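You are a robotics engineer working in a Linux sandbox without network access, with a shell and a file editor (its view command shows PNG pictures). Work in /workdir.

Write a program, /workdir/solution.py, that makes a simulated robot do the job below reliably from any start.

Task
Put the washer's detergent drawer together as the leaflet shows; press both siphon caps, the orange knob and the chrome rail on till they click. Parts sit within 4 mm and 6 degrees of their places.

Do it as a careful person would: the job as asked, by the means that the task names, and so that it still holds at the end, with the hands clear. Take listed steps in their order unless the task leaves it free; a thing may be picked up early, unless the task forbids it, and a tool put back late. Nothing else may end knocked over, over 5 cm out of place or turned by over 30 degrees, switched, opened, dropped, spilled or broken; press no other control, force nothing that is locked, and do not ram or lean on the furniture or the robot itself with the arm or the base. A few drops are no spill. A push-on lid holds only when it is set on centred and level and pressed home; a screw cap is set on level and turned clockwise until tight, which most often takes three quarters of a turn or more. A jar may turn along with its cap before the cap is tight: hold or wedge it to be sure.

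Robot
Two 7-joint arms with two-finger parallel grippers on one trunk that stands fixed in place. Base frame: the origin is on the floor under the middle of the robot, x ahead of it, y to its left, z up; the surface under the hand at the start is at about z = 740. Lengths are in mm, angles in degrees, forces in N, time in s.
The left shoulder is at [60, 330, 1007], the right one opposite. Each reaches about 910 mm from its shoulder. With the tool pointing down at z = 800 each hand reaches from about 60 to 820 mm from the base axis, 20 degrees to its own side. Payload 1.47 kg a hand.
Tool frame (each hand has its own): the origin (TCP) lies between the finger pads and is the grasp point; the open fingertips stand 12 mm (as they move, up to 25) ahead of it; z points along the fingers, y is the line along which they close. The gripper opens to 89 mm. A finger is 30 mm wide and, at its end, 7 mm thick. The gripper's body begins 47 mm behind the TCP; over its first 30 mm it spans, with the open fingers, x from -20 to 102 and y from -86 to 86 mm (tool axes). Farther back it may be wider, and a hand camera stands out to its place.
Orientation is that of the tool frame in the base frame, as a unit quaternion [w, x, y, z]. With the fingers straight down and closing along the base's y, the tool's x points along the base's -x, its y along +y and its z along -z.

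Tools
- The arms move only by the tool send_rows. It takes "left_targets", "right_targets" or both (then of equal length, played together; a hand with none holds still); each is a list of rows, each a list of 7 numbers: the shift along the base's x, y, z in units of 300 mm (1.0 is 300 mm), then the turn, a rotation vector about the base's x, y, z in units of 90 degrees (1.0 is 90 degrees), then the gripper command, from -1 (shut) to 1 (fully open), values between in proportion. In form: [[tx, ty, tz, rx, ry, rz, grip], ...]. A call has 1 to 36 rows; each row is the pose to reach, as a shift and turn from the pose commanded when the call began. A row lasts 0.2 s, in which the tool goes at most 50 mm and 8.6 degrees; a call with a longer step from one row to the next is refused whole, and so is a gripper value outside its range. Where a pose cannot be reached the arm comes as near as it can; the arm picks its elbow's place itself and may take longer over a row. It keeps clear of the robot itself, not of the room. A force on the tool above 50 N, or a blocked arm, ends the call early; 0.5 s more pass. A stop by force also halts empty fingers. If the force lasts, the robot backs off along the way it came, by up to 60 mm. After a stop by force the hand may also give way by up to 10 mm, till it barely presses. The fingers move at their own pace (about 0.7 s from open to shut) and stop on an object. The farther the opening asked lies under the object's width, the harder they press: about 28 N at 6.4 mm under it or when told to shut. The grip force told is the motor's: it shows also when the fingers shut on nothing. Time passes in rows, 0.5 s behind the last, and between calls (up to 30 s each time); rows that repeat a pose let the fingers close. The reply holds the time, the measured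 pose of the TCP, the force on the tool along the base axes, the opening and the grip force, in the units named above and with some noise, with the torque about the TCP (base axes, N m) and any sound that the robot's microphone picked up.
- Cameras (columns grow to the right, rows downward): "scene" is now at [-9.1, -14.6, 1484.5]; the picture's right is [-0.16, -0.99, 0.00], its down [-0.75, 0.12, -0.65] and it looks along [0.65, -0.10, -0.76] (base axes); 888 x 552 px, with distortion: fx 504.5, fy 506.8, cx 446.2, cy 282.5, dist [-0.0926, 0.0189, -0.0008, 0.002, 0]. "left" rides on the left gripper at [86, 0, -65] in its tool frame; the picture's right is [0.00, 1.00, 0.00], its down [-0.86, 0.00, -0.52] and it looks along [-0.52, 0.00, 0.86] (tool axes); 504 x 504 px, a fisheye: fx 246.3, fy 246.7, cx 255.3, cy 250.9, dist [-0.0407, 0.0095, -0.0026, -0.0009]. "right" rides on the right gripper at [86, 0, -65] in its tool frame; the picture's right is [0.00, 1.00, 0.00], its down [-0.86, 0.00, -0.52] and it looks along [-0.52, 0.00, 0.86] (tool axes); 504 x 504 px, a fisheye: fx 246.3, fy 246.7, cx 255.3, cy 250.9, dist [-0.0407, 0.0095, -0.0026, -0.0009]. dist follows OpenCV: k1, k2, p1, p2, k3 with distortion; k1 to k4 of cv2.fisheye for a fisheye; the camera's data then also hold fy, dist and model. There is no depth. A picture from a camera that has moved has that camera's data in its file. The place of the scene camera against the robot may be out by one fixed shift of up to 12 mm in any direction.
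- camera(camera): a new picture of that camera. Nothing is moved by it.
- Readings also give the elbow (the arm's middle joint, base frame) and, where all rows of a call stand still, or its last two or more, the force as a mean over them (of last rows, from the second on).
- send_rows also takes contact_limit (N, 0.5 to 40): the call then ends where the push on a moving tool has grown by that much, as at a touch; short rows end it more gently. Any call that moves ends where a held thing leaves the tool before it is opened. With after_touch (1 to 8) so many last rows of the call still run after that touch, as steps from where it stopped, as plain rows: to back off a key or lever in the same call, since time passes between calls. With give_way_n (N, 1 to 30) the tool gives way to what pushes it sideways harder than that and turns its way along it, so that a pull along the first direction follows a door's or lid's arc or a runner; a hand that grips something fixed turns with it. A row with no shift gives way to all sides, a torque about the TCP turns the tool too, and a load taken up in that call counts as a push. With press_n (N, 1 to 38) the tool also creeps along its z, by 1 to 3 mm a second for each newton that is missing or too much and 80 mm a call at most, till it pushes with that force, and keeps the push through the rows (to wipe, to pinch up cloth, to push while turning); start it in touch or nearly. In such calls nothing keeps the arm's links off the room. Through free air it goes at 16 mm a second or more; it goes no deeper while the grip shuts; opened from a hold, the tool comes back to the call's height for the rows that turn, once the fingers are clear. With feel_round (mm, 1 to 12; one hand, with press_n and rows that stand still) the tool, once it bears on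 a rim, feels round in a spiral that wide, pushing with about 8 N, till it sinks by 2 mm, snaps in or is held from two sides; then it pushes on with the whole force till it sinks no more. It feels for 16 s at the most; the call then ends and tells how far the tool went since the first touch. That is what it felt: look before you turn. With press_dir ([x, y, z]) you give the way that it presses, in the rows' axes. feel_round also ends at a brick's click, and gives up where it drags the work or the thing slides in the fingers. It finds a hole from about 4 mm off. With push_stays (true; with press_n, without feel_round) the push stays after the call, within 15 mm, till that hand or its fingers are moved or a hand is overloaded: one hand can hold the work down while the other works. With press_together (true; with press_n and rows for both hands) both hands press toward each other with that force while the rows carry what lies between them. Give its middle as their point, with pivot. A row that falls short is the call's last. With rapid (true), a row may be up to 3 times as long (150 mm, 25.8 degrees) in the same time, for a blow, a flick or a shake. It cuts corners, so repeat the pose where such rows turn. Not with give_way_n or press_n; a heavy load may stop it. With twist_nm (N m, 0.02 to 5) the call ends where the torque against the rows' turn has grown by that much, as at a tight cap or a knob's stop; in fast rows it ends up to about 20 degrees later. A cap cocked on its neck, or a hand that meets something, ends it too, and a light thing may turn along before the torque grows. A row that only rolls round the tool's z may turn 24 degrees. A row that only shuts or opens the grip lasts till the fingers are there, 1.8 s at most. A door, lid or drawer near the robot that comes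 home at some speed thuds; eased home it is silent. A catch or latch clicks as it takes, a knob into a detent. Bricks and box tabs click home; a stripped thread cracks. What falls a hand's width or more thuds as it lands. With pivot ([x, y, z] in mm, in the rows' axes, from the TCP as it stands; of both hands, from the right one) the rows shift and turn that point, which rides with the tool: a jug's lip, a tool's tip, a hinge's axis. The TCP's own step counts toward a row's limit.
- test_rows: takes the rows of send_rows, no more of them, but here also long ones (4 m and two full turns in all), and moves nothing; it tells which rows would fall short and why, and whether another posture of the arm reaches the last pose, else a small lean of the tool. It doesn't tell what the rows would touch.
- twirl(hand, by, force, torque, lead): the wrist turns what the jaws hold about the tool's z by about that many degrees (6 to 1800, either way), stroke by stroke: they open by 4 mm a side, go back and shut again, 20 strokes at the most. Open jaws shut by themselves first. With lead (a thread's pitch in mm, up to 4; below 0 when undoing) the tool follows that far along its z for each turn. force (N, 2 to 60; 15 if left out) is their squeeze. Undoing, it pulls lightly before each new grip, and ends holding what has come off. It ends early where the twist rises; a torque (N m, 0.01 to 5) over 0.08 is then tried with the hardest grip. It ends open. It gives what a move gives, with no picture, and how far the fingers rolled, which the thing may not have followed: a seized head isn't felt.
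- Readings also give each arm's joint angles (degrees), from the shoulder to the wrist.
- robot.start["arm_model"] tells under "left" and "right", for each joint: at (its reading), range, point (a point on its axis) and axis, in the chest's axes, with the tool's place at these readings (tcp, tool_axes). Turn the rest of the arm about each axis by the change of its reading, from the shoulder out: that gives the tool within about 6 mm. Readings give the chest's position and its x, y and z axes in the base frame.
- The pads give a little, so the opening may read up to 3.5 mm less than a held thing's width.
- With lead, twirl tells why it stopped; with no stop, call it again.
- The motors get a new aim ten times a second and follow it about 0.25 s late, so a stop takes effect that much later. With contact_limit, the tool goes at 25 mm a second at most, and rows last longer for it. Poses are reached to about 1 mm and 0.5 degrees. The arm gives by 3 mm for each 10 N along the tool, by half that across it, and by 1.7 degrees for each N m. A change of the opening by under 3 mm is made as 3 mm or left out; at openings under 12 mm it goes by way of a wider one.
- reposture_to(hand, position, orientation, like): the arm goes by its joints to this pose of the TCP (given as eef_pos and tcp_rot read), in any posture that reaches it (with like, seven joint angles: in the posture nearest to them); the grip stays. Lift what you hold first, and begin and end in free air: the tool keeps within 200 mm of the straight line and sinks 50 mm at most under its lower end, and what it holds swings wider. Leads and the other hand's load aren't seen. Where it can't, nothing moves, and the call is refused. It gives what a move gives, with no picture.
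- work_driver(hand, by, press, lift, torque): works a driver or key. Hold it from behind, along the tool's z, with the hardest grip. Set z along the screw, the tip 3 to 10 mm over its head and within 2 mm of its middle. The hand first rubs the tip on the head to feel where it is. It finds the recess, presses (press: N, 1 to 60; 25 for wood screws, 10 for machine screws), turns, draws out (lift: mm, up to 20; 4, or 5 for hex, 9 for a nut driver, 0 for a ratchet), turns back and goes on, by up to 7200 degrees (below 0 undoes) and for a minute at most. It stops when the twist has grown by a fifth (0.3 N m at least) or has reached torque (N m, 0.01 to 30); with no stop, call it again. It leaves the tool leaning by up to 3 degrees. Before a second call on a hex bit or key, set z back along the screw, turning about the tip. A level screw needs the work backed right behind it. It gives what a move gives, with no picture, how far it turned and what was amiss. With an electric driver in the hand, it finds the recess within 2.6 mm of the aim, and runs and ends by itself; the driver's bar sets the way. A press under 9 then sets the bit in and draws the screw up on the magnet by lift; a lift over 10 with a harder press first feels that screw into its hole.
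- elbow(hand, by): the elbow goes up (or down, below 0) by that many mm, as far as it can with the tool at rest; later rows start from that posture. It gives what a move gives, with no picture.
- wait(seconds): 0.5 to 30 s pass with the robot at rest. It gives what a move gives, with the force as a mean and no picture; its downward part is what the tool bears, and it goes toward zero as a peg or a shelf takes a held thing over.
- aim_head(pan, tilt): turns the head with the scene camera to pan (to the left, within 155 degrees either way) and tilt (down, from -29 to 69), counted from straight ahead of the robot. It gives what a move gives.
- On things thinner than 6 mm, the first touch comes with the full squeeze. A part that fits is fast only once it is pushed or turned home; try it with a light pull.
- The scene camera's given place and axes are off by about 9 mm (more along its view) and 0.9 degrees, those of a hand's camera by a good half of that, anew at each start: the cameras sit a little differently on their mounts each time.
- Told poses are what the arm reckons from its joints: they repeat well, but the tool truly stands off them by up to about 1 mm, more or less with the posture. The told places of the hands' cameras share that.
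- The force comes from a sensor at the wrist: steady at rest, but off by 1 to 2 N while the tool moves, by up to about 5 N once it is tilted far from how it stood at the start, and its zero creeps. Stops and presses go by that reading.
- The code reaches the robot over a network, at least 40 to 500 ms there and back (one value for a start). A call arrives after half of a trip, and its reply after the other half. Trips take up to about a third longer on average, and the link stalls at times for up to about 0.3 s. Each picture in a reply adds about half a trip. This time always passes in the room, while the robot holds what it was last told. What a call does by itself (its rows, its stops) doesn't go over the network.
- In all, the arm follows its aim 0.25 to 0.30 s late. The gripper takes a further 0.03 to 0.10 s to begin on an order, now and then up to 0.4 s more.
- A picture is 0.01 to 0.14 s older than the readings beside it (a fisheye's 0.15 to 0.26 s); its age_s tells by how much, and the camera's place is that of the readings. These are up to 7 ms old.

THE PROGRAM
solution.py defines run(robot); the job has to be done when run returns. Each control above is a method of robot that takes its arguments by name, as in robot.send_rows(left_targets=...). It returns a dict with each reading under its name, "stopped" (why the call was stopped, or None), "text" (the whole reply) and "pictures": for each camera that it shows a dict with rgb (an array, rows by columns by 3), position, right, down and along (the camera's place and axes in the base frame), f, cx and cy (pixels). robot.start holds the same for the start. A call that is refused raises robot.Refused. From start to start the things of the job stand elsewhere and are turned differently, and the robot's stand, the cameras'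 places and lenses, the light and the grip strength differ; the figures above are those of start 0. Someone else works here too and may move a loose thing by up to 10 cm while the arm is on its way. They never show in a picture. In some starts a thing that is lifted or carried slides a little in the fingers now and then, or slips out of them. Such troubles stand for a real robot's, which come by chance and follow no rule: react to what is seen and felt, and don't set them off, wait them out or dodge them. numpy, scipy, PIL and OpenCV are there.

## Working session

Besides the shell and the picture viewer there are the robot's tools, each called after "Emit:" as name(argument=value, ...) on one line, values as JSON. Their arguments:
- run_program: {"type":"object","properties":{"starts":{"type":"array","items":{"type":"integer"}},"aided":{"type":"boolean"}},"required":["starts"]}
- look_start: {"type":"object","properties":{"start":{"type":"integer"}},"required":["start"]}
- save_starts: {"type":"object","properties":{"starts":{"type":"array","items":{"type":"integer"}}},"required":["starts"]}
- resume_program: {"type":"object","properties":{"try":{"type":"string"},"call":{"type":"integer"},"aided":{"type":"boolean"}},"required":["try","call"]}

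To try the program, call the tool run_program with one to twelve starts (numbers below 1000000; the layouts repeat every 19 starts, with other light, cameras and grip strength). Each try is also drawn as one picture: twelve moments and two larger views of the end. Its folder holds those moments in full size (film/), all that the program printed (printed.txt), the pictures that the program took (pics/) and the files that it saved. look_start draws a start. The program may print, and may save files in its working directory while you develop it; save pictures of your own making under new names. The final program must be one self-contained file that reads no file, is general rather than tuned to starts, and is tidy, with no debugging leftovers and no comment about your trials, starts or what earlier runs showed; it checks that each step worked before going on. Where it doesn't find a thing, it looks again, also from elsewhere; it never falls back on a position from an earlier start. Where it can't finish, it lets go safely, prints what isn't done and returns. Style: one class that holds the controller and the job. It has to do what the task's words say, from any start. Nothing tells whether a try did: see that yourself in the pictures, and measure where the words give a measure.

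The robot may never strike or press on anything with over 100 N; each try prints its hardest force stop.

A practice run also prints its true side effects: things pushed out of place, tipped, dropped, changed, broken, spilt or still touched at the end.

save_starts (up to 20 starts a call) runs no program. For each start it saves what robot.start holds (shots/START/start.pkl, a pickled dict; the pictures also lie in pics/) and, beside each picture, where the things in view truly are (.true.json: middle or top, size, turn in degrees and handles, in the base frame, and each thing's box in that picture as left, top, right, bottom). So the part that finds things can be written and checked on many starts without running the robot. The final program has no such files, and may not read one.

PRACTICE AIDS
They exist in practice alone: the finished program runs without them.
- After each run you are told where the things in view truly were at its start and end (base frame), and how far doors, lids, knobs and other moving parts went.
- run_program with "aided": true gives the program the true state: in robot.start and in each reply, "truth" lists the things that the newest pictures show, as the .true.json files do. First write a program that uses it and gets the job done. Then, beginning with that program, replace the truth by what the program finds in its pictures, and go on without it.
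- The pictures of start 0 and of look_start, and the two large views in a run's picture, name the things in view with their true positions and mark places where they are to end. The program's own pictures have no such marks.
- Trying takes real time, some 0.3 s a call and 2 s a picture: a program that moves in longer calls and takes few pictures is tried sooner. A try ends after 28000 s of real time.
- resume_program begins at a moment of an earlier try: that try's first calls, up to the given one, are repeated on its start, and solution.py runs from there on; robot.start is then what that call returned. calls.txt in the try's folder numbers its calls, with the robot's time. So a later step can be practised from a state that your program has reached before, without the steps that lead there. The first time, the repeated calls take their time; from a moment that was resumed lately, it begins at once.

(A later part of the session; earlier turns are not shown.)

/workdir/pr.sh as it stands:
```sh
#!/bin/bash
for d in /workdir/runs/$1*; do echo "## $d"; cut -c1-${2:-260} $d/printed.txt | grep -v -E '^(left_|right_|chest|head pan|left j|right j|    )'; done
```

```bash
cd /workdir && cat src/3_hand.py
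```

```text
# ---------------------------------------------------------------- the hands

HANDS = ("left", "right")
SIDE = {"left": 1, "right": -1}
OTHER = {"left": "right", "right": "left"}
SHOULDER = {hand: np.array([60, 330 * SIDE[hand], 1007]) for hand in HANDS}
OPEN = 89.0
DOWN = np.diag([1.0, -1.0, -1.0])
CAMERA = frame((86, 0, -65), spin(Y * -31.2) @ spin(Z * 90))


def tool_axes(heading=0.0, pitch=0.0, roll=0.0):
    """Fingers down with the camera toward the heading; pitch leans them toward the camera's side."""
    return spin(Z * heading) @ spin(X * roll) @ spin(Y * -pitch) @ DOWN


def looking_at(point, distance, heading=0.0, pitch=0.0):
    """The tool pose that has the point in the middle of the hand's picture."""
    axes = tool_axes(heading, pitch)
    return frame(point - axes @ moved(CAMERA, Z * distance), axes)


def fingertip(gap):
    """How far the fingers end ahead of the TCP at this opening."""
    return np.interp(gap, (0, 12, 26, 46, 70, 89), (24.3, 25.2, 25.0, 23.3, 18.6, 12.2))


def gripper_solids(gap):
    tip, inner = fingertip(gap), gap / 2
    finger = [box((-15, 15), (inner, inner + 7), (tip - 11, tip)),
              box((-15, 15), (inner, inner + 12.5), (tip - 40, tip - 11)),
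              np.vstack([box((-13, 13), (inner, inner + 42), (tip - 40,)), box((-13, 13), (6, 50), (-50,))])]
    return finger + [solid * [1, -1, 1] for solid in finger] + [box((-27, 27), (-50, 50), (-200, -46))]


@cache
def gripper(gap):
    return shape(*gripper_solids(gap), box((62, 104), (-16, 16), (-90, -47)), box((-45, 62), (-45, 45), (-280, -100)),
                 spacing=4)


def stretch(hand, pose):
    """The least distance from the shoulder at which the wrist can stand for this tool pose."""
    x, y, z = moved(inverse(pose), SHOULDER[hand])
    return np.hypot(np.hypot(x, y) - 76, z + 247)


def posture(pose, ahead=0.0):
    """Place, heading and lean of the tool, with the heading within half a turn of ahead."""
    upright = pose[:3, :3] @ DOWN
    heading = 2 * bearing(Rotation.from_matrix(upright).as_quat()[[3, 2]])
    return np.r_[pose[:3, 3], ahead + wrap(heading - ahead), spin_vector(spin(Z * -heading) @ upright)[:2]]


def path(hand, start, end, pace):
    """Poses at most pace mm apart that set off and arrive gently and spare the wrist its dead zone."""
    ahead = bearing((start + end)[:3, 3] / 2 - SHOULDER[hand])
    first, last = posture(start, ahead), posture(end, ahead)
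    change = last - first
    rows = max(length(change[:3]) / pace, length(change[3:]) / 7.5)
    count = int(rows) + (3 if rows > 1 and pace > 10 else 1)
    speeds = np.minimum(np.minimum(np.arange(count) + 1, count - np.arange(count)) / 2.5, 1) if pace > 10 else np.ones(count)
    steps = first + np.outer(np.cumsum(speeds) / speeds.sum(), change)
    return [frame(step[:3], spin(Z * step[3]) @ spin([*step[4:], 0]) @ DOWN) for step in steps]


# ---------------------------------------------------------------- the parts, in the order of the leaflet

# seat: the part's place in the shell. entry: the height at which its underside hangs clear of the shell.
# grips: (cost, middle, closing direction, width). supplied: how it is turned on its tray.
# early: how far above its seat it is let go, where the fingers have no room lower down.
Part = namedtuple("Part", "hand seat entry grips supplied snaps early", defaults=(False, 0))
Grasp = namedtuple("Grasp", "cost tool width opening part direct")

CAP_GRIPS = [(0, (0, 0, 44), Y, 26), (30, (0, 0, 27), Z, 54)]
TAB_GRIPS = [(0, (0, 0, 53), Y, 12), (12, (0, 0, 56), X, 26)]
PARTS = {
    "blue cap": Part("left", (3.2, 60, 12), 56, CAP_GRIPS, None, True, 4),
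    "pink cap": Part("left", (52.6, 60, 12), 56, CAP_GRIPS, None, True, 4),
    "gate": Part("left", (-49.5, -5, 4), 57, TAB_GRIPS, -90, False),
    "divider": Part("left", (52.7, 12, 4), 57, TAB_GRIPS, -90, False),
    "insert": Part("right", (52.7, -65, 4), 57, [(0, (0, 0, 54), Y, 60), (5, (0, 0, 54), X, 46)], -90, False),
    "cover": Part("right", (3.2, -53, 42), 58, [(0, (0, 0, 19), Y, 30), (5, (0, 0, 19), X, 14)], 0, False),
    "knob": Part("left", (-49.5, 76.5, 50), 65, [(0, (0, 0, 10), Y, 24)], None, True),
    "panel": Part("right", (0, -114.5, 2.5), 56, [(0, (0, 0, 63), Y, 13.5)], -90, False),
    "rail": Part("right", (0, -114.5, 71), 86, [(0, (0, 0, 8), Y, 22)], -90, True),
}


def resting(name, turn):
    """The part turned so, with its middle over the origin and its lowest point on the level plane."""
    model, pose = SHAPES[name], frame(axes=spin(turn))
    pose = shifted(pose, -moved(pose, model.centre))
    return shifted(pose, -Z * moved(pose, model.corners)[:, 2].min())


def equivalents(name, pose):
    """The poses in which the part looks the same, the one to prefer first."""
    if PARTS[name].supplied is None:
        if abs(pose[2, 2]) > 0.9:
            return [pose @ level(0, 0, 0, turn) for turn in range(0, 360, 15)]
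        return [pose @ level(0, 0, 0, bearing(pose[2, :2]) + turn) for turn in (0, 180)]
    if name == "panel" or abs(wrap(bearing(pose[:3, 0]) - PARTS[name].supplied)) < 90:
        return [pose]
    return [pose @ level(0, 0, 0, 180)]
```

```bash
cd /workdir && cat src/4_job.py
```

```text
# ---------------------------------------------------------------- the job

TABLE = 740.0
SHELL_GRIP = np.array([3.25, -7.25, 30.0])
CLEAR = 92.0  # above the table: everything on it is lower than this
REACH = 640.0


class Setback(Exception):
    """A step did not go as planned."""


class DrawerAssembly:
    def __init__(self, robot):
        self.robot, self.reading = robot, robot.start
        self.opening = dict.fromkeys(HANDS, OPEN)
        self.mount = dict.fromkeys(("scene", *HANDS), np.eye(4))
        self.grey = {}
        self.table = TABLE
        self.at = {}  # where each thing was last seen
        self.fitted = []
        self.held = {}  # hand: (name, the part's pose in the tool frame)

    # ------------------------------------------------------------ moving

    def tool(self, hand):
        axes = Rotation.from_quat(np.roll(self.reading[f"{hand}_tcp_rot"], -1)).as_matrix()
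        return frame(self.reading[f"{hand}_eef_pos"], axes)

    def gap(self, hand):
        return self.reading[f"{hand}_finger_gap"]

    def rows(self, hand, poses):
        start, grip = self.tool(hand), 2 * self.opening[hand] / OPEN - 1
        return {f"{hand}_targets": [np.r_[(pose - start)[:3, 3] / 300, spin_vector(pose @ inverse(start)) / 90,
                                          grip].tolist() for pose in poses]}

    def send(self, hand, poses, **options):
        self.reading = self.robot.send_rows(**self.rows(hand, poses), **options)

    def move(self, hand, goal, gap=None, pace=45):
        """Goes to the goal through free air."""
        if gap is not None:
            self.opening[hand] = gap
        poses = path(hand, self.tool(hand), goal, pace)
        if len(poses) > 22:
            self.move(hand, poses[len(poses) // 2], pace=pace)
            return self.move(hand, goal, pace=pace)
        self.send(hand, poses + [goal])
        if self.reading["stopped"]:
            raise Setback(self.reading["stopped"])
        error = goal @ inverse(self.tool(hand))
        if length((goal - self.tool(hand))[:3, 3]) > 15 or length(spin_vector(error)) > 5:
            raise Setback(f"the {hand} hand does not reach that far")

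    def touch(self, hand, shift, force, pace=4):
        """Goes slowly by that shift, or until the tool is pushed; returns whether it was."""
        start = self.tool(hand)
        count = int(min(length(shift) / pace + 1, 36))
        self.send(hand, [shifted(start, shift * (n + 1) / count) for n in range(count)], contact_limit=force)
        return bool(self.reading["stopped"])

    def grip(self, hand, gap):
        self.opening[hand] = float(np.clip(gap, 0, OPEN))
        self.send(hand, [self.tool(hand)] * 2)

    def lowest(self, hand, pose):
        """The height of the lowest point of the hand and its load, with the tool at that pose."""
        corners = gripper(round(self.opening[hand])).corners
        if hand in self.held:
            name, held = self.held[hand]
            corners = np.vstack([corners, moved(held, SHAPES[name].corners)])
        return moved(pose, corners)[:, 2].min()

    def above(self, hand, pose):
        """The pose, raised as far as it takes for the hand and its load to pass over everything."""
        return shifted(pose, Z * max(self.table + CLEAR - self.lowest(hand, pose), 0))

    def travel(self, hand, goal, gap=None):
        """Goes up, across and down to the goal."""
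        start, end = self.above(hand, self.tool(hand)), self.above(hand, goal)
        if start[2, 3] > self.tool(hand)[2, 3] + 3:
            self.move(hand, start, pace=25)
        self.move(hand, end, gap)
        if end[2, 3] > goal[2, 3]:
            self.move(hand, goal, pace=20)

    def reset_arm(self, hand):
        """Takes the arm to its waiting place, in a posture with every joint far from its ends."""
        place = np.array([420.0, 380 * SIDE[hand], 1000])
        if length(self.tool(hand)[:3, 3] - place) > 200:
            self.move(hand, frame(place, self.tool(hand)[:3, :3]))
        self.reading = self.robot.reposture_to(hand=hand, position=place.tolist(), orientation=[0.0, 1.0, 0.0, 0.0],
                                               like=[0.0, 0.0, 0.0, 115.0, 0.0, 65.0, 0.0])

    def park(self, hand):
        place = frame((420, 380 * SIDE[hand], 1000), tool_axes())
        if length((place - self.tool(hand))[:3, 3]) > 20:
            self.travel(hand, place)

    # ------------------------------------------------------------ looking

    def picture(self, camera):
        shot = self.robot.camera(camera=camera)["pictures"][camera]
        axes = Rotation.from_matrix(np.array([shot["right"], shot["down"], shot["along"]]).T).as_matrix()
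        lens = np.array([shot["f"], shot["fy"], shot["cx"], shot["cy"], *shot["dist"]])
        blockers = [planes_of(moved(self.tool(hand), solid)) for hand in HANDS
                    for solid in gripper_solids(self.gap(hand))]
        view = View(np.ascontiguousarray(shot["rgb"]), frame(shot["position"], axes) @ self.mount[camera], lens,
                    camera != "scene", None, blockers)
        if camera not in self.grey:
            image, valid, _ = from_above(view, (380, 0), (70, 450), TABLE, 5)
            self.grey[camera] = np.median(chroma(image[valid]), axis=0) - WOOD
        return view._replace(grey=self.grey[camera])

    def planes(self, *without):
        return [faces for name, pose in self.at.items() if name not in without and SHAPES[name] is not TRAY
                for faces in planes_at(pose, SHAPES[name].planes)]

    def solids(self, names):
        return [moved(self.at[name], solid) for name in names if name in self.at for solid in SHAPES[name].solids]

    def seat(self, name):
        return self.at["shell"] @ frame(PARTS[name].seat)

    def set_shell(self, pose):
        for name in self.fitted:
            self.at[name] = pose @ inverse(self.at["shell"]) @ self.at[name]
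        self.at["shell"] = pose

    def floor(self, point):
        """The height of the tray or table under the point."""
        on_tray = any((np.abs(moved(inverse(pose), point)[:2]) < (125, 120)).all()
                      for name, pose in self.at.items() if SHAPES[name] is TRAY)
        return self.table + 4 * on_tray

    def find_large(self, name, view, centre, half, spread):
        guesses = outline_guesses(name, level(0, 0, self.table), view, centre, half, 3)
        return max((fit(name, guess, [view], spread) for guess in guesses), key=lambda found: found.score)

    def locate(self, name, view, centre):
        """The best fit for a loose part in the view."""
        rests = [resting(name, Y * 87 if SHAPES[name] is CAP else Y * 0)]
        if name in COLOURS:
            guesses = [pose for overlap, pose in colour_guesses(name, rests, view, self.floor, self.solids(self.fitted))
                       if overlap > 0.45][:4]
        else:
            known = [planes_of(solid) for solid in self.solids(["shell", *self.fitted])]
            if name == "rail":
                known += [faces for hand in HANDS for faces in planes_at(self.at[f"{hand} tray"], TRAY.planes[1:])]
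            guesses = [pose for rest in rests for pose in outline_guesses(
                name, shifted(rest, Z * self.floor(centre)), view, centre[:2], (130, 130), 3, known)]
        if name == "panel":
            guesses += [pose @ level(0, 0, 0, 180) for pose in guesses]
        if name in self.at:
            guesses.append(self.at[name])
        spread = (8, 8, 0.7, 3, 3, 10) if SHAPES[name] is CAP else (8, 8, 0.3, 0.2, 0.2, 10)
        return max((fit(name, guess, [view], spread, self.planes(name)) for guess in guesses),
                   key=lambda found: found.score, default=Fit(None, 0.0, []))

    def observe(self, hand, centre):
        """Takes a picture and notes the loose things near the centre; returns the names of those seen."""
        view = self.picture(hand)
        tray = f"{hand} tray"
        found = max((fit(tray, self.at[tray] @ level(0, 0, 0, turn), [view], (15, 15, 0.3, 0.2, 0.2, 5),
                         reaches=(25, 12, 6, 3, 2)) for turn in (0, 90)), key=lambda found: found.score)
        if found.score > 0.5:
            self.at[tray] = found.pose
        seen = []
        for name, part in PARTS.items():
            near = length(self.at[name][:2, 3] - centre[:2]) < 200 if name in self.at else part.hand == hand
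            if near and name not in self.fitted and (name != "rail" or "panel" in self.fitted):
                found = self.locate(name, view, centre)
                if found.score > 0.55:
                    self.at[name] = found.pose
                    seen.append(name)
        return seen

    def search(self, name):
        """Looks for the part till it is seen, and returns the hand to take it with."""
        centre = moved(self.at[name], SHAPES[name].centre) if name in self.at else self.at[f"{PARTS[name].hand} tray"][:3, 3]
        hand = "left" if centre[1] > 0 else "right"
        self.park(OTHER[hand])
        for heading, pitch in ((0, 31), (30, 20), (-30, 40)):
            self.travel(hand, looking_at(centre, 270, heading, pitch), gap=OPEN)
            if name in self.observe(hand, centre):
                return hand
        raise Setback(f"the {name} is not to be seen")

    def calibrate(self, hand):
        """Finds how the hand's camera sits on its mount from views of the shell from several sides."""
        views = []
        for heading, pitch, aside in ((-90, 0, (60, 0)), (-30, 31, (-30, -70)), (30, -10, (-30, 70)), (90, 0, (60, 0))):
            self.travel(hand, looking_at(moved(self.at["shell"], (*aside, 50)), 220, heading, pitch))
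            views.append(self.picture(hand))
        singles = [fit("shell", self.at["shell"], [view], (15, 15, 15, 2, 2, 5), reaches=(16, 8, 5, 3, 2))
                   for view in views]
        guess, matches = singles[0].pose, [single.matches[0] for single in singles]

        def state(x):
            return nudged(guess, x[:6], guess[:3, 3]), frame(x[6:9], spin(x[9:]))

        def residuals(x):
            shell, mount = state(x)
            return np.concatenate([misses(view._replace(pose=view.pose @ mount), shell, match)
                                   for view, match in zip(views, matches)])

        x = np.zeros(12)
        for scale in (10, 2, 0.6):
            x = solve(residuals, x, np.array([30, 30, 30, 3, 3, 5, 5, 5, 10, 1, 1, 1.0]),
                      np.concatenate([match.weights for match in matches]), scale)
        shell, change = state(x)
        self.at["shell"] = level(*shell[:3, 3], bearing(shell[:3, 0]))
        self.mount[hand] = self.mount[hand] @ change
        self.table = shell[2, 3]
        print(hand, [round(single.score, 2) for single in singles], np.mean(np.abs(residuals(x)) < 1), x.round(2), shell[:3, 3])

    def free_spot(self, view, half, wish, counts_as_free=()):
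        """The place nearest to the wish at which a patch of that half size is bare table."""
        image, valid, grid = from_above(view, (450, 0), (300, 500), self.table, 5)
        bare = valid & (length(chroma(image) - view.grey - WOOD, axis=-1) < 0.17)
        bare |= sample(cv2.dilate(outline_mask(view, counts_as_free), np.ones((9, 9))), project(view, grid)) > 0
        taken = cv2.blur(np.float32(~bare), (half[1] * 2 // 5 | 1, half[0] * 2 // 5 | 1))
        cost = 3000 * taken + length(grid[..., :2] - wish, axis=-1)
        return grid.reshape(-1, 3)[cost.argmin()]

    # ------------------------------------------------------------ the shell

    def survey(self):
        """Finds the shell and the trays with the head's camera, and a place to work at."""
        self.reading = self.robot.aim_head(pan=0, tilt=52)
        view = self.picture("scene")
        found = self.find_large("shell", view, (580, 0), (250, 300), (10, 10, 10, 1, 1, 5))
        self.at["shell"] = found.pose
        for hand in HANDS:
            tray = self.find_large(f"{hand} tray", view, (620, 260 * SIDE[hand]), (200, 200), (10, 10, 1, 0.3, 0.3, 5))
            print(hand, tray.score, tray.pose[:3, 3])
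            self.at[f"{hand} tray"] = tray.pose
        return self.free_spot(view, (120, 160), (440, 0), [moved(found.pose, SHAPES["shell"].corners)])

    def bring_shell(self, spot):
        shell = self.at["shell"]
        hand = "left" if shell[1, 3] > 0 else "right"
        self.travel(hand, looking_at(moved(shell, Z * 50), 230, 0, 31), gap=24)
        view = self.picture(hand)
        found = self.find_large("shell", view, shell[:2, 3], (120, 120), (15, 15, 15, 1, 1, 5))
        ray = moved(found.pose, SHELL_GRIP) - view.pose[:3, 3]
        shell = shifted(found.pose, ray * (self.table - found.pose[2, 3]) / ray[2])
        shell = level(*shell[:3, 3], bearing(shell[:3, 0]))
        grasp = frame(moved(shell, SHELL_GRIP) + Z * fingertip(0), tool_axes(bearing(shell[:3, 0])))
        self.travel(hand, shifted(grasp, Z * 40))
        if self.touch(hand, Z * -40, 6):
            raise Setback("the fingers landed on the shell")
        self.grip(hand, 0)
        held = inverse(self.tool(hand)) @ shell
        self.move(hand, shifted(grasp, Z * 35), pace=12)
        goal = shifted(level(*spot) @ inverse(held), Z * 35)
        self.move(hand, frame(goal[:3, 3], self.tool(hand)[:3, :3]), pace=25)
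        self.move(hand, goal)
        self.touch(hand, Z * -45, 4)
        self.at["shell"] = self.tool(hand) @ held
        self.grip(hand, 24)
        return hand

    # ------------------------------------------------------------ taking a part

    def room(self, pose, gap, things):
        """How far the gripper stays from the table and from these things, given as (name, pose)."""
        hand = gripper(round(gap))
        points = moved(pose, hand.points)
        least = points[:, 2].min() - self.table
        for name, place in things:
            model = SHAPES[name]
            own = moved(inverse(place), points)
            near = ((own > model.corners.min(0) - 8) & (own < model.corners.max(0) + 8)).all(1)
            if near.any():
                least = min(least, clearance(own[near], model.planes).min(),
                            clearance(moved(inverse(pose) @ place, model.points), hand.planes).min())
        return least

    def grasps(self, name, hand):
        """Every way of taking the part that the arm reaches, the easiest first."""
        found = []
        for part, (cost, middle, closing, width) in product(equivalents(name, self.at[name]), PARTS[name].grips):
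            middle, closing = moved(part, middle), part[:3, :3] @ closing
            if abs(closing[2]) > 0.2:
                continue
            to_seat = self.seat(name) @ inverse(part)
            for turn, pitch, roll, depth in product((90, -90), (0, 12, -12, 24, -24, 45, 55), (0, 3, -3, 6, -6), (9, 6, 3)):
                heading = bearing(closing) + turn
                axes = tool_axes(heading, pitch, roll)
                tool = frame(middle + axes @ (pitch / 8, 0, depth - fingertip(width)), axes)
                twist = abs(wrap(heading - bearing(middle - SHOULDER[hand])))
                if twist > 125 or stretch(hand, tool) > REACH or (pitch > 30 and stretch(hand, tool) > 450):
                    continue
                placing = to_seat @ tool
                lean, facing = angle_between(placing[:3, 2], -Z), abs(posture(placing)[3])
                direct = lean < 47 and facing < 100
                effort = cost + 0.5 * abs(pitch) + 5 * abs(roll) + 3 * (9 - depth) + 0.05 * twist
                if direct:
                    found.append(Grasp(effort + 0.7 * lean + 0.1 * facing, tool, width, 0, part, True))
                found.append(Grasp(effort + 300, tool, width, 0, part, False))
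        return sorted(found, key=lambda grasp: grasp.cost)

    def choose_grasp(self, name, hand):
        """The easiest grasp that keeps the fingers off everything else, there and in the shell."""
        around = [(other, pose) for other, pose in self.at.items() if other != name]
        built = [(other, self.at[other]) for other in ("shell", *self.fitted)]
        for grasp in self.grasps(name, hand):
            placing = shifted(self.seat(name), Z * PARTS[name].early) @ inverse(grasp.part) @ grasp.tool
            if self.room(grasp.tool, grasp.width, around) < 1.5:
                continue
            if grasp.direct and self.room(placing, grasp.width + 5, built) < 1:
                continue
            for opening in (grasp.width + 18, grasp.width + 10):
                if all(self.room(grasp.tool @ frame(Z * -back), opening, self.at.items()) > 1.5 for back in (0, 12, 30, 60)):
                    return grasp._replace(opening=opening)
        raise Setback(f"there is no room to take the {name}")

    def take(self, name, hand):
        """Picks the part up, after a last look from just above it, and returns the grasp used."""
        for _ in range(4):
            grasp, before = self.choose_grasp(name, hand), moved(self.at[name], SHAPES[name].centre)
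            self.travel(hand, grasp.tool @ frame(Z * -55), gap=grasp.opening)
            if name not in self.observe(hand, before):
                raise Setback(f"the {name} is gone from where it was")
            grasp = self.choose_grasp(name, hand)
            if length((grasp.tool @ frame(Z * -55) - self.tool(hand))[:3, 3]) < 12:
                break
        self.move(hand, grasp.tool @ frame(Z * -30), gap=grasp.opening, pace=20)
        if self.touch(hand, (grasp.tool - self.tool(hand))[:3, 3], 5):
            raise Setback(f"the fingers met something on the way to the {name}")
        held = inverse(self.tool(hand)) @ grasp.part
        self.grip(hand, grasp.width - 9)
        print("took", name, round(grasp.cost), posture(grasp.tool).round(1), grasp.width, self.gap(hand))
        if not -4 < self.gap(hand) - grasp.width < 2.5:
            raise Setback(f"the fingers did not close on the {name}")
        middle = next(middle for _, middle, _, width in PARTS[name].grips if width == grasp.width)
        self.held[hand] = name, shifted(held, -Y * moved(held, middle)[1])
        del self.at[name]
        self.move(hand, shifted(self.tool(hand), Z * 22), pace=6)
        print("lifted", self.reading[f"{hand}_force"])
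        return grasp

    def lay_down(self, hand):
        """Puts the held part on the bare table, turned so that it can be taken again for its place."""
        name, held = self.held[hand]
        part = self.tool(hand) @ held
        spot = np.array([self.at["shell"][0, 3] + 10, self.at["shell"][1, 3] + 190 * SIDE[hand], self.table])
        turn = spin(Z * (-60 * SIDE[hand] - bearing(-part[:3, 2])))
        goal = frame(axes=turn) @ part
        goal = shifted(goal, spot - moved(goal, SHAPES[name].centre))
        goal = shifted(goal, Z * (self.table - moved(goal, SHAPES[name].corners)[:, 2].min()))
        self.travel(hand, shifted(goal, Z * 12) @ inverse(held))
        self.touch(hand, Z * -20, 2, pace=2)
        self.release(hand, 18)

    def release(self, hand, margin):
        name, held = self.held.pop(hand)
        self.at[name] = self.tool(hand) @ held
        self.grip(hand, self.gap(hand) + margin)
        self.move(hand, shifted(self.tool(hand), Z * 25), pace=10)

    # ------------------------------------------------------------ fitting a part

    def measure(self, hand):
        """Measures the held part against the shell with both hands' cameras."""
        name, held = self.held[hand]
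        views = [self.picture(camera) for camera in (hand, OTHER[hand])]
        tool = self.tool(hand)
        covers = self.planes("shell") + planes_at(tool @ held, SHAPES[name].planes)
        shell = fit("shell", self.at["shell"], views, (5, 5, 0.5, 0.2, 0.2, 2), covers)
        self.set_shell(shell.pose)
        for n, view in enumerate(views):
            seen = fit("shell", shell.pose, [view], (0.7, 0.7, 0.7, 0.1, 0.1, 0.2), covers, reaches=(3, 2))
            views[n] = view._replace(pose=shell.pose @ inverse(seen.pose) @ view.pose)
        found = fit(name, tool @ held, views, (4, 1, 4, 1, 6, 1), self.planes(), axes=tool[:3, :3])
        print("measure", name, round(shell.score, 2), round(found.score, 2),
              (inverse(self.seat(name)) @ found.pose)[:3, 3].round(1), spin_vector(inverse(self.seat(name)) @ found.pose).round(1))
        if found.score < 0.4:
            raise Setback(f"the {name} is not seen in the hand")
        self.held[hand] = name, inverse(tool) @ found.pose

    def over_seat(self, hand, height):
        """The tool pose that holds the part square over its seat, its underside at that height in the shell."""
        name, held = self.held[hand]
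        return shifted(self.seat(name), Z * (height - PARTS[name].seat[2])) @ inverse(held)

    def put_in(self, hand):
        name, _ = self.held[hand]
        part, watcher = PARTS[name], OTHER[hand]
        self.travel(hand, self.over_seat(hand, part.entry + 4))
        self.travel(watcher, looking_at(moved(self.at["shell"], (*part.seat[:2], part.entry + 10)), 280, 90 * SIDE[watcher], -29), gap=OPEN)
        for _ in range(3):
            self.measure(hand)
            goal, tool = self.over_seat(hand, part.entry), self.tool(hand)
            self.move(hand, goal, pace=10)
            if length((goal - tool)[:2, 3]) < 1.0 and length(spin_vector(goal @ inverse(tool))) < 1.0:
                break
        touched = self.touch(hand, self.over_seat(hand, part.seat[2] + (part.early or -6))[:3, 3] - self.tool(hand)[:3, 3], 12, pace=2)
        place = inverse(self.at["shell"]) @ self.tool(hand) @ self.held[hand][1]
        print("down", name, touched, place[:3, 3].round(1), self.reading[f"{hand}_force"], self.reading["text"][:300].split("time:")[0])
        self.picture(watcher)
        self.release(hand, 6)
        self.fitted.append(name)
        self.at[name] = self.seat(name)

    def press(self, name, hand):
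        top = moved(self.at[name], Z * SHAPES[name].corners[:, 2].max())
        self.travel(hand, frame(top + Z * (fingertip(0) + 14), tool_axes()), gap=0)
        touched = self.touch(hand, Z * -30, 3, pace=2)
        first = self.tool(hand)
        print("touch", touched, first[2, 3] - fingertip(0) - self.table)
        self.send(hand, [first] * 12, press_n=36)
        print("pressed", (self.tool(hand) - first)[:3, 3], self.reading["text"])
        self.move(hand, shifted(first, Z * 10), pace=10)
        self.touch(hand, Z * -30, 3, pace=2)
        print("touch", self.tool(hand)[2, 3] - fingertip(0) - self.table)
        self.move(hand, shifted(first, Z * 20), pace=10)

    def fit_part(self, name):
        for _ in range(3):
            hand = self.search(name)
            if self.take(name, hand).direct:
                break
            self.lay_down(hand)
        else:
            raise Setback(f"the {name} cannot be taken the right way up")
        self.put_in(hand)
        if PARTS[name].snaps:
            self.press(name, hand)

    def prepare(self):
        for hand in HANDS:
            self.reset_arm(hand)
        first = self.bring_shell(self.survey())
        for hand in (first, OTHER[first]):
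            self.calibrate(hand)
            self.park(hand)
```

```bash
cd /workdir && cat dev/hook.py dev/dv.py dev/dims.py dev/mont.py; ls runs; ls runs/011_start1 runs/011_start1/pics; ./pr.sh 011 | tail -80
```

```text
"dev wrapper: logs calls, keeps overlays of fits, saves the state at checkpoints"
from dv import *
import main,time,traceback,os
LOG=[]
_fit=main.fit
def fit_logged(name,guess,views,*a,**k):
    f=_fit(name,guess,views,*a,**k); LOG.append((name,views,f)); return f
main.fit=fit_logged
class Spy:
    def __init__(s,r,n=0): s.r=r; s.n=n; s.Refused=r.Refused; s.start=r.start; s.t=r.start['time']
    def __getattr__(s,k):
        def call(**kw):
            out=getattr(s.r,k)(**kw); s.n+=1; s.t=out.get('time',s.t)
            txt=' | '.join(l for l in out['text'].split('\n') if l and not l.startswith(('time','left_','right_','chest','head pan','left joints','right joints')))
            if txt and k!='camera' and 'changed by as much' not in txt[:140] or 'click' in txt or 'thud' in txt: print(f'   [{s.n} {k} t={s.t}]',txt[:400],out.get('left_joint angles'),out.get('right_joint angles'))
            return out
        return call
class Dev(DrawerAssembly):
    rows_=[]
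    def save(s,tag):
        pickle.dump({k:v for k,v in s.__dict__.items() if k not in('robot','reading')},open(f'state_{s.robot.n}.pkl','wb')); print(f'== {tag}: call {s.robot.n} t={s.robot.t} real={time.time()-T0:.0f}')
    def crops(s,name,views,f,tag,size=250):
        out=[]
        for v,m in zip(views,f.matches):
            im=draw(v,name,f.pose,m,size=size); cv2.putText(im,f'{s.robot.n} {tag} {f.score:.2f}',(2,12),0,.4,(0,255,255),1); out.append(im)
        return out
    def locate(s,name,view,centre):
        f=super().locate(name,view,centre)
        if name==s.now:
            print('  locate',name,round(f.score,2),None if f.pose is None else np.r_[moved(f.pose,SHAPES[name].centre).round(1),round(bearing(f.pose[:3,0]),1)])
            if f.pose is not None: CROPS.extend(s.crops(name,[view],f,'loc'))
        return f
    def measure(s,hand):
        try: return super().measure(hand)
        finally:
            n,vs,f=LOG[-1]; CROPS.extend(s.crops(n,vs,f,'hand')); del LOG[:]
    def fit_part(s,name):
        s.now=name; s.save('before '+name); return super().fit_part(name)
    now=None
CROPS=[]; T0=time.time()
def finish():
    if CROPS:
        for k in range(0,len(CROPS),35): sheet(f'fits{k//35}.png',[CROPS[i:i+7] for i in range(k,min(k+35,len(CROPS)),7)])
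def start(robot,state=None):
    n=int(state.split('_')[-1][:-4]) if state else 0
    j=Dev(Spy(robot,n))
    if state: j.__dict__.update(pickle.load(open(state,'rb')))
    return j
import sys,json,glob,pickle; sys.path.insert(0,'/workdir')
from main import *
np.set_printoptions(suppress=True,precision=2,linewidth=170)
TN={'detergent drawer shell':'shell','liquid gate':'gate','drawer divider':'divider','prewash insert':'insert','softener cover':'cover','drawer front panel':'panel','blue siphon cap':'blue cap','pink siphon cap':'pink cap','release knob':'knob','chrome grip rail':'rail','drawer front tray':'right tray','drawer insert tray':'left tray'}
def lv(png,cal=None,grey=None):
    p=json.load(open(png[:-4]+'.json')); rgb=cv2.imread(png)[...,::-1].copy()
    P=frame(p['position'],Rotation.from_matrix(np.array([p['right'],p['down'],p['along']]).T).as_matrix())
    if cal is not None: P=P@frame(cal[:3],spin(cal[3:6]).T)
    v=View(rgb,P,np.array([p['f'],p['fy'],p['cx'],p['cy'],*p['dist']]),p['model']=='fisheye',None,[])
    if grey is None:
        im,ok,_=from_above(v,(380,0),(70,400),740,5); grey=np.median(chroma(im[ok]),0)-WOOD
    return v._replace(grey=grey)
def truth(s):
    T={}
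    for c in ('scene','left','right'):
        for t in json.load(open(f'/workdir/shots/{s}/pics/000_{c}.true.json'))['things']:
            if t['name'] in TN: T[TN[t['name']]]=t
    return T
def tpose(n,t):
    P=level(0,0,0,t['yaw'])
    if 'cap' in n: P=P@frame(axes=spin(Y*-90))
    return shifted(P,np.array(t['centre'])-moved(P,SHAPES[n].centre))
def draw(view,n,pose,match,s=3,pad=12,size=None):
    px=project(view,moved(pose,SHAPES[n].corners)); lo=np.clip(px.min(0)-pad,0,view.rgb.shape[1]-30).astype(int); hi=np.maximum(px.max(0)+pad,lo+20).astype(int)
    im=view.rgb[lo[1]:hi[1],lo[0]:hi[0],::-1]
    if im.size==0: return np.zeros((20,20,3),np.uint8)
    if size: s=size/max(im.shape[:2])
    im=cv2.resize(im,None,fx=s,fy=s,interpolation=cv2.INTER_CUBIC)
    if match is not None and len(match[0]):
        r=misses(view,pose,match)
        for p,w,e in zip(project(view,moved(pose,match[0])),match[3],r):
            cv2.circle(im,tuple(np.round(((p-lo+.5)*s-.5)*8).astype(int)),8,(0,255,0) if w>.3 and abs(e)<1 else (0,0,255),-1,cv2.LINE_AA,3)
    return im
def sheet(f,rows):
    rs=[]
    for r in rows:
        h=max(i.shape[0] for i in r); rs.append(np.hstack([cv2.copyMakeBorder(i,0,h-i.shape[0]+3,0,3,0) for i in r]))
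    w=max(r.shape[1] for r in rs); cv2.imwrite(f,np.vstack([cv2.copyMakeBorder(r,0,0,0,w-r.shape[1],0) for r in rs]))
def show(P): return np.r_[P[:3,3],spin_vector(P)].round(2)
from dv import *
import main
from scipy.spatial import cKDTree
def dimfit(name,make,p0,pose,views,spread=(3,3,3,1,1,3),others=(),poses=None,free=None):
    "joint fit of dimensions and pose(s); views may be a list of lists (one pose each)"
    keys=list(p0); p=np.array([p0[k] for k in keys],float)
    groups=views if poses else [views]; poses=list(poses) if poses else [pose]
    for it,reach in enumerate((4,3,2,2,2)):
        S=make(**dict(zip(keys,p))); SHAPES[name]=S
        if 'tray' in name: main.TRAY=S
        D=[]
        for i in range(len(p)):
            q=p.copy(); q[i]+=.1; S2=make(**dict(zip(keys,q)))
            feat=lambda s:np.c_[s.points,20*(s.face_a+s.face_b)]
            j=cKDTree(feat(S2)).query(feat(S))[1]; d=S2.points[j]-S.points; d-=S.tangents*(d*S.tangents).sum(1,keepdims=True); d[length(d,axis=1)>.3]=0; D.append(d/.1)
        D=np.array(D); tree=cKDTree(S.points)
        M=[[find_edges(name,P,v,reach,list(others)) for v in g] for P,g in zip(poses,groups)]
        I=[[tree.query(m[0])[1] if len(m[0]) else np.zeros(0,int) for m in ms] for ms in M]
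        n=len(p)
        def res(x):
            out=[]
            for k,(P,g) in enumerate(zip(poses,groups)):
                Q=nudged(P,x[n+6*k:n+6*k+6],P[:3,3])
                out+=[misses(v,Q,m._replace(points=m[0]+np.tensordot(x[:n],D[:,i],1))) for v,m,i in zip(g,M[k],I[k])]
            return np.concatenate(out)
        w=np.concatenate([m[3] for ms in M for m in ms])
        x=solve(res,np.zeros(n+6*len(poses)),np.r_[np.full(n,1.),np.tile(spread,len(poses))],w,max(.6,reach/3))
        p+=x[:n]; poses=[nudged(P,x[n+6*k:n+6*k+6],P[:3,3]) for k,P in enumerate(poses)]; r=res(x)
    print(name,dict(zip(keys,p.round(2).tolist())),[show(P) for P in poses],'score',round(np.mean(w*(abs(r)<1)),2),'med',round(np.median(abs(r[w>.3])),2))
    return poses,M
import sys,cv2,numpy as np
# mont.py out cols scale [rot] files
out,cols,sc=sys.argv[1],int(sys.argv[2]),float(sys.argv[3]); fs=sys.argv[4:]
rot=False; crop=None
while fs[0] in('rot',) or fs[0].startswith('crop='):
    if fs[0]=='rot': rot=True
    else: crop=[int(v) for v in fs[0][5:].split(',')]
    fs=fs[1:]
ims=[]
for f in fs:
    i=cv2.imread(f)
    if crop: i=i[crop[1]:crop[3],crop[0]:crop[2]]
    if rot: i=i[::-1,::-1]
    i=cv2.resize(i,None,fx=sc,fy=sc,interpolation=cv2.INTER_CUBIC if sc>1 else cv2.INTER_AREA)
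    cv2.putText(i,f.split('/')[-1][:-4],(4,14),0,.45,(0,255,255),1); ims.append(i)
h=max(i.shape[0] for i in ims); w=max(i.shape[1] for i in ims)
ims=[cv2.copyMakeBorder(i,0,h-i.shape[0],0,w-i.shape[1],0) for i in ims]
while len(ims)%cols: ims.append(ims[0]*0)
cv2.imwrite(out,np.vstack([np.hstack(ims[k:k+cols]) for k in range(0,len(ims),cols)]))
002_start4
003_start4
004_start4
005_start9
006_start9
007_start9
008_start9
009_start9
010_start9
011_start1
011_start12
011_start5
runs/011_start1:
calls.txt
film
film.png
fits0.png
pics
printed.txt
solution.py
state_35.pkl
state_57.pkl

runs/011_start1/pics:
000_left.json
000_left.png
000_right.json
000_right.png
000_scene.json
000_scene.png
007_scene.json
007_scene.png
010_right.json
010_right.png
027_right.json
027_right.png
029_right.json
029_right.png
032_right.json
032_right.png
034_right.json
034_right.png
038_left.json
038_left.png
041_left.json
041_left.png
043_left.json
043_left.png
046_left.json
046_left.png
050_right.json
050_right.png
053_right.json
053_right.png
065_right.json
065_right.png
066_left.json
066_left.png
069_right.json
069_right.png
070_left.json
070_left.png
073_left.json
073_left.png
080_right.json
080_right.png
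084_right.json
084_right.png
095_right.json
095_right.png
096_left.json
096_left.png
098_right.json
098_right.png
099_left.json
099_left.png
103_left.json
103_left.png
## /workdir/runs/011_start1
left 0.6935536106249227 [594.31 233.66 740.07]
right 0.6736169990381947 [ 619.53 -310.17  740.11]
right [np.float64(0.9), np.float64(0.95), np.float64(0.86), np.float64(0.93)] 0.9205320600272852 [ 0.95  1.17  0.68  0.46  0.05 -0.29 -0.9  -0.94 -0.11 -0.41 -0.    0.29] [359.2    0.18 740.27]
left [np.float64(0.96), np.float64(0.95), np.float64(0.99), np.float64(0.98)] 0.9753856252051198 [ 2.99 -1.98  2.69  0.28 -0.46 -0.68 -0.13 -1.58 -4.01 -0.18 -0.6   0.34] [358.91   0.43 740.69]
== before panel: call 35 t=85.4 real=97
  locate panel 0.8 [ 697.5 -301.7  782.5  -85.2]
  locate panel 0.74 [ 696.4 -302.4  782.8  -85.4]
took panel 4 [ 692.4 -302.7  824.1  -85.4    0.     0. ] 13.5 13.6
lifted [-0.2, -0.3, -1.1]
measure panel 0.9 0.75 [-1.  -0.4 59.2] [0.7 0.6 0.1]
measure panel 0.86 0.79 [ 0.1  0.8 53.4] [-0.1  0.2  0. ]
down panel True [   1.  -113.9   51.7] [0.3, 0.0, 0.3] 
   [57 send_rows t=124.1] heard: thud [9.1, -16.7, 27.8, 144.1, 48.0, 42.8, 92.8] [3.9, -16.1, 31.9, 143.9, 9.7, 50.1, 28.3]
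== before rail: call 57 t=124.1 real=154
  locate rail 0.73 [ 632.7 -306.4  751.6   95.6]
  locate rail 0.83 [ 632.2 -307.4  751.6   94.7]
took rail 14 [ 632.2 -307.4  771.7  -85.3    0.     0. ] 22 22.1
lifted [0.2, -0.2, -0.3]
measure rail 0.86 0.88 [-1.  -0.9 18.4] [ 0.6 -0.4  0.2]
measure rail 0.86 0.85 [ 0.   0.2 14.4] [ 0.5 -0.   0.2]
down rail False [   0.  -115.    64.7] [0.1, -0.2, -0.1] 
touch False 68.31164620620837
pressed [  2.7   2.3 -38.3] time: 177.0
Traceback (most recent call last):
  File "solution.py", line 7, in run
  File "/workdir/dev/hook.py", line 38, in fit_part
  File "/workdir/main.py", line 988, in fit_part
  File "/workdir/main.py", line 973, in press
  File "/workdir/main.py", line 611, in move
main.Setback: the right hand does not reach that far
## /workdir/runs/011_start12
left 0.7260351673284174 [712.42 258.06 739.99]
right 0.6743889757479857 [ 736.3  -299.66  740.  ]
right [np.float64(0.87), np.float64(0.94), np.float64(0.97), np.float64(0.95)] 0.9487704918032787 [ 1.05  7.56 -5.25  0.08  0.28  0.02 -2.3   3.16  8.83 -0.06  0.31  0.14] [437.48   0.48 741.24]
left [np.float64(0.95), np.float64(0.95), np.float64(0.97), np.float64(0.98)] 0.9685167153521584 [ 0.73  2.17  9.69  0.34  0.17 -0.59 -0.39  5.06 -7.18 -0.22 -0.09  0.6 ] [437.83   0.86 740.29]
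== before panel: call 35 t=86.9 real=93
  locate panel 0.78 [ 793.  -303.2  782.4  -86.1]
  locate panel 0.74 [ 792.6 -303.3  782.8  -86.2]
took panel 39 [ 786.9 -303.7  824.1  -86.2    6.     0. ] 13.5 13.9
lifted [0.0, -0.3, -1.2]
measure panel 0.66 0.81 [ 1.8  4.6 60.9] [ 3.7 -0.1 -0.4]
measure panel 0.67 0.81 [ 0.1  0.6 53.2] [1.2 0.  0. ]
measure panel 0.65 0.79 [ 0.2  0.7 53.4] [ 0.7  0.2 -0.1]
down panel True [   0.5 -113.8   51.4] [0.0, -0.5, 0.0] 
== before rail: call 60 t=130.2 real=159
  locate rail 0.8 [ 732.3 -306.3  751.2   94.7]
  locate rail 0.85 [ 731.3 -304.9  751.    93.6]
took rail 23 [ 731.3 -304.9  774.1  -86.4    0.     0. ] 22 21.9
lifted [0.2, 0.0, -0.5]
measure rail 0.81 0.82 [ 1.6 -0.1 18.9] [-0.2 -0.5  0.3]
measure rail 0.74 0.89 [ 0.9  0.5 15.1] [2.  0.3 0. ]
measure rail 0.78 0.83 [-0.2 -0.3 16. ] [-0.7 -0.3  0.1]
down rail False [  -0.6 -114.7   64.9] [0.2, -0.5, -0.5] 
touch False 68.91381914581427
pressed [  3.9   0.8 -62.4] time: 187.7
touch 39.11381914581432
## /workdir/runs/011_start5
left 0.5831446710422963 [709.46 201.72 740.03]
right 0.7043274122078205 [ 739.68 -332.93  740.  ]
right [np.float64(0.94), np.float64(0.96), np.float64(0.99), np.float64(0.97)] 0.9777929620772121 [ 1.34  0.08 -1.76  0.24  0.6  -0.05 -3.48 -1.86  2.16 -0.14  0.46  0.33] [440.31   0.93 741.64]
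left [np.float64(0.96), np.float64(0.95), np.float64(0.97), np.float64(0.98)] 0.97001647446458 [ 3.59 -3.01 -1.71 -0.03 -0.37 -0.32 -1.86 -3.11 -0.13  0.08 -0.36  0.12] [438.4   -0.56 740.43]
== before panel: call 35 t=90.2 real=101
  locate panel 0.84 [ 790.5 -349.3  782.3  -95.1]
  locate panel 0.81 [ 790.7 -349.3  782.7  -95.1]
  locate panel 0.76 [ 791.1 -349.1  782.9  -95.3]
took panel 34 [ 786.1 -350.6  824.2  -94.9    3.    12. ] 13.5 13.7
lifted [0.3, -0.1, -0.9]
   [47 send_rows t=118.0] right hand out of reach, approached as far as the arm can: row 3 (row 3: joint 4 at its end (1 is at the shoulder); short by 33.0 mm and 7.0 degrees) [7.6, -22.3, -13.7, 132.7, -5.2, 69.4, -3.3] [-2.9, 81.0, 22.4, -4.1, -10.1, 101.5, 
Traceback (most recent call last):
  File "solution.py", line 7, in run
  File "/workdir/dev/hook.py", line 38, in fit_part
  File "/workdir/main.py", line 986, in fit_part
  File "/workdir/main.py", line 949, in put_in
  File "/workdir/main.py", line 641, in travel
  File "/workdir/main.py", line 611, in move
main.Setback: the right hand does not reach that far
```

View /workdir/runs/011_start1/fits0.png

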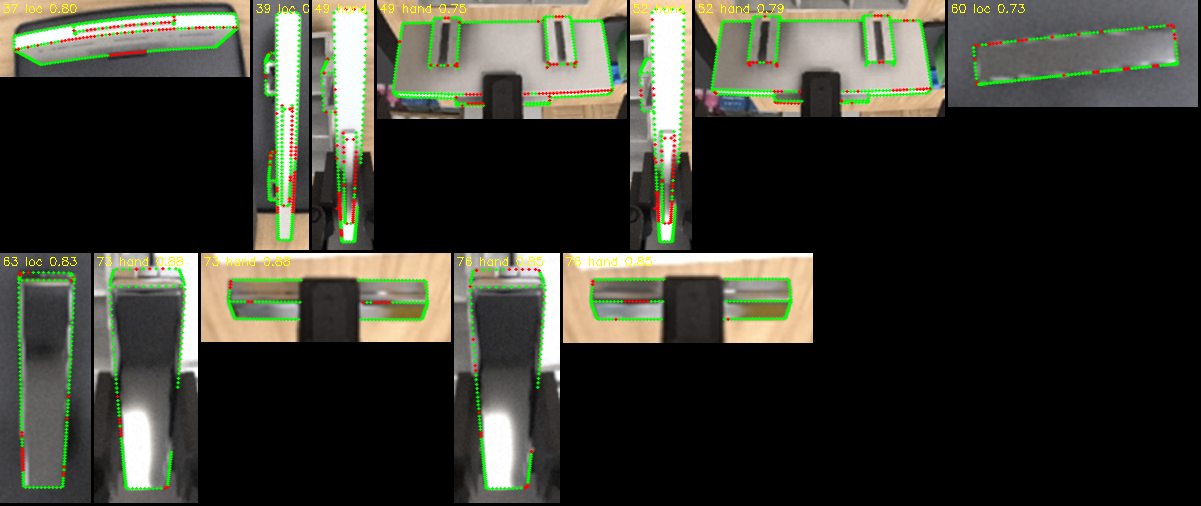

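```bash
cd /workdir && python3 dev/mont.py /tmp/a.png 3 2 crop=130,130,380,380 runs/011_start1/pics/069_right.png runs/011_start1/pics/070_left.png runs/011_start1/pics/073_left.png runs/011_start1/pics/065_right.png runs/011_start1/pics/066_left.png runs/011_start1/pics/053_right.png; ls runs/005_start9/pics | grep png | tr '\n' ' '; cat runs/005_start9/cal.json; cat /tmp/d1.py
```

```text
000_left.png 000_right.png 000_scene.png 008_right.png 011_right.png 013_right.png 015_right.png 018_right.png 021_right.png 023_right.png 026_right.png 028_right.png 031_right.png 033_right.png 036_right.png 038_right.png 041_right.png 043_right.png 046_right.png 048_right.png 051_right.png 053_right.png 056_right.png 058_right.png 061_right.png 063_right.png 066_right.png 068_right.png 070_right.png 073_right.png 076_right.png 078_right.png 081_right.png 083_right.png 086_left.png 088_left.png 090_left.png 093_left.png 095_left.png 098_left.png 100_left.png 102_left.png 105_left.png 107_left.png 110_left.png 112_left.png 114_left.png 117_left.png 119_left.png 122_left.png {"right": [1.233081479543714, -2.1362640113247626, 7.967114956722552, -0.09353751277523588, 0.38048667379341033, 0.10683076344679157, -0.027640943349863677], "left": [0.16917530755922308, -0.7415909607142575, -10.329805592701053, 0.1588388793548289, -0.5444931057722273, -0.7401724935315774, -0.8680366983807677]}import sys; sys.path.insert(0,'/workdir/dev')
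from dims import *
cal=json.load(open('/workdir/runs/005_start9/cal.json'))
def vs(h,ns):
    out=[]
    for n in ns:
        v=lv(f'/workdir/runs/005_start9/pics/{n:03d}_{h}.png',np.array(cal[h]),G[h]); tool=v.pose@inverse(frame(cal[h][:3],spin(cal[h][3:6]).T))@inverse(CAMERA)
        out.append(v._replace(blockers=[planes_of(moved(tool,s)) for s in gripper_solids(89)]))
    return out
G={h:lv(f'/workdir/runs/005_start9/pics/000_{h}.png').grey for h in HANDS}
L=vs('left',[86,88,90,93,95,98,100,102,105,107,110,112,114,117,119,122]); R=vs('right',[58,61,63,66,68,70,73,76,78,81,83])
TT={'gate':([727,147,775],-93),'divider':([733,267,775],-93),'insert':([611,-286,773],-93),'cover':([603,-421,756],-3),'panel':([740,-364,782],-93),'knob':([624,282,752],-93),'rail':([676,-360,751],-93),'left tray':([670,210,749],-93),'pink cap':([594,187,757],-43)}
P={n:tpose(n,{'centre':c,'yaw':y}) for n,(c,y) in TT.items()}
P['left tray']=level(670,210,740,-93)
for n in ('gate','divider','insert','cover','panel','knob','rail'): P[n][2,3]=744
rows=[]
def go(n,make,p0,V,spread=(3,3,.01,.3,.3,3),others=()):
    g=fit(n,P[n],V,(3,3,.01,.3,.3,3) if 'cap' not in n else (3,3,3,10,10,10),others).pose
    Q,M=dimfit(n,make,p0,g,V,spread,others)
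    rows.append([draw(v,n,Q[0],m,size=230) for v,m in list(zip(V,M[0]))[::2][:7]])
hold=lambda n:[planes_of(moved(P[n],box((-40,40),(-5,5),(-1,14))))]
plate=lambda w,t,h,tw,tt,th:shape(box((-w,w),(-t,t),(0,h)),box((-tw,tw),(-tt,tt),(h,th),1))
go('gate',plate,dict(w=27,t=1.75,h=45,tw=13,tt=6,th=62),L,others=hold('gate'))
go('divider',plate,dict(w=24,t=1.75,h=45,tw=13,tt=6,th=62),L,others=hold('divider'))
go('knob',lambda r,h,r2,h2:shape(lathe([(r,0),(r,h),(r2,h2)])),dict(r=12,h=14,r2=10.5,h2=15.5),L)
go('pink cap',lambda r,h,R,h2,h3,r3,h4:shape(lathe([(r,0),(r,h)]),lathe([(r,h),(R,h2),(R,h3),(r3,h4)])),dict(r=9,h=30,R=13,h2=34,h3=52.5,r3=11.5,h4=54),L,spread=(3,3,3,3,3,3))
go('insert',lambda a,b,h,bv:shape(box((-a,a),(-b,b),(0,h),bv)),dict(a=23,b=30,h=58,bv=1.5),R)
go('cover',lambda a,b,h0,h1,ha,hb,h2:shape(box((-21,21),(-43,43),(0,h0)),box((-a,a),(-b,b),(h0,h1)),box((-ha,ha),(-hb,hb),(h1,h2),1)),dict(a=24.5,b=46,h0=7,h1=10,ha=7,hb=15,h2=25),R)
go('rail',lambda a,b,h:shape(box((-a,a),(-b,b),(0,h))),dict(a=55,b=11,h=15),R)
go('panel',lambda a,b,h,ra,rb,rh:shape(box((-a,a),(-b,b),(0,h)),box((-ra,ra),(-rb,rb),(h,rh)),box((-62,-38),(b,14.5),(0,46)),box((38,62),(b,14.5),(0,46)),spacing=3),dict(a=95,b=6,h=70,ra=39,rb=2.5,rh=77),R)
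sheet('/tmp/s.png',rows)
```

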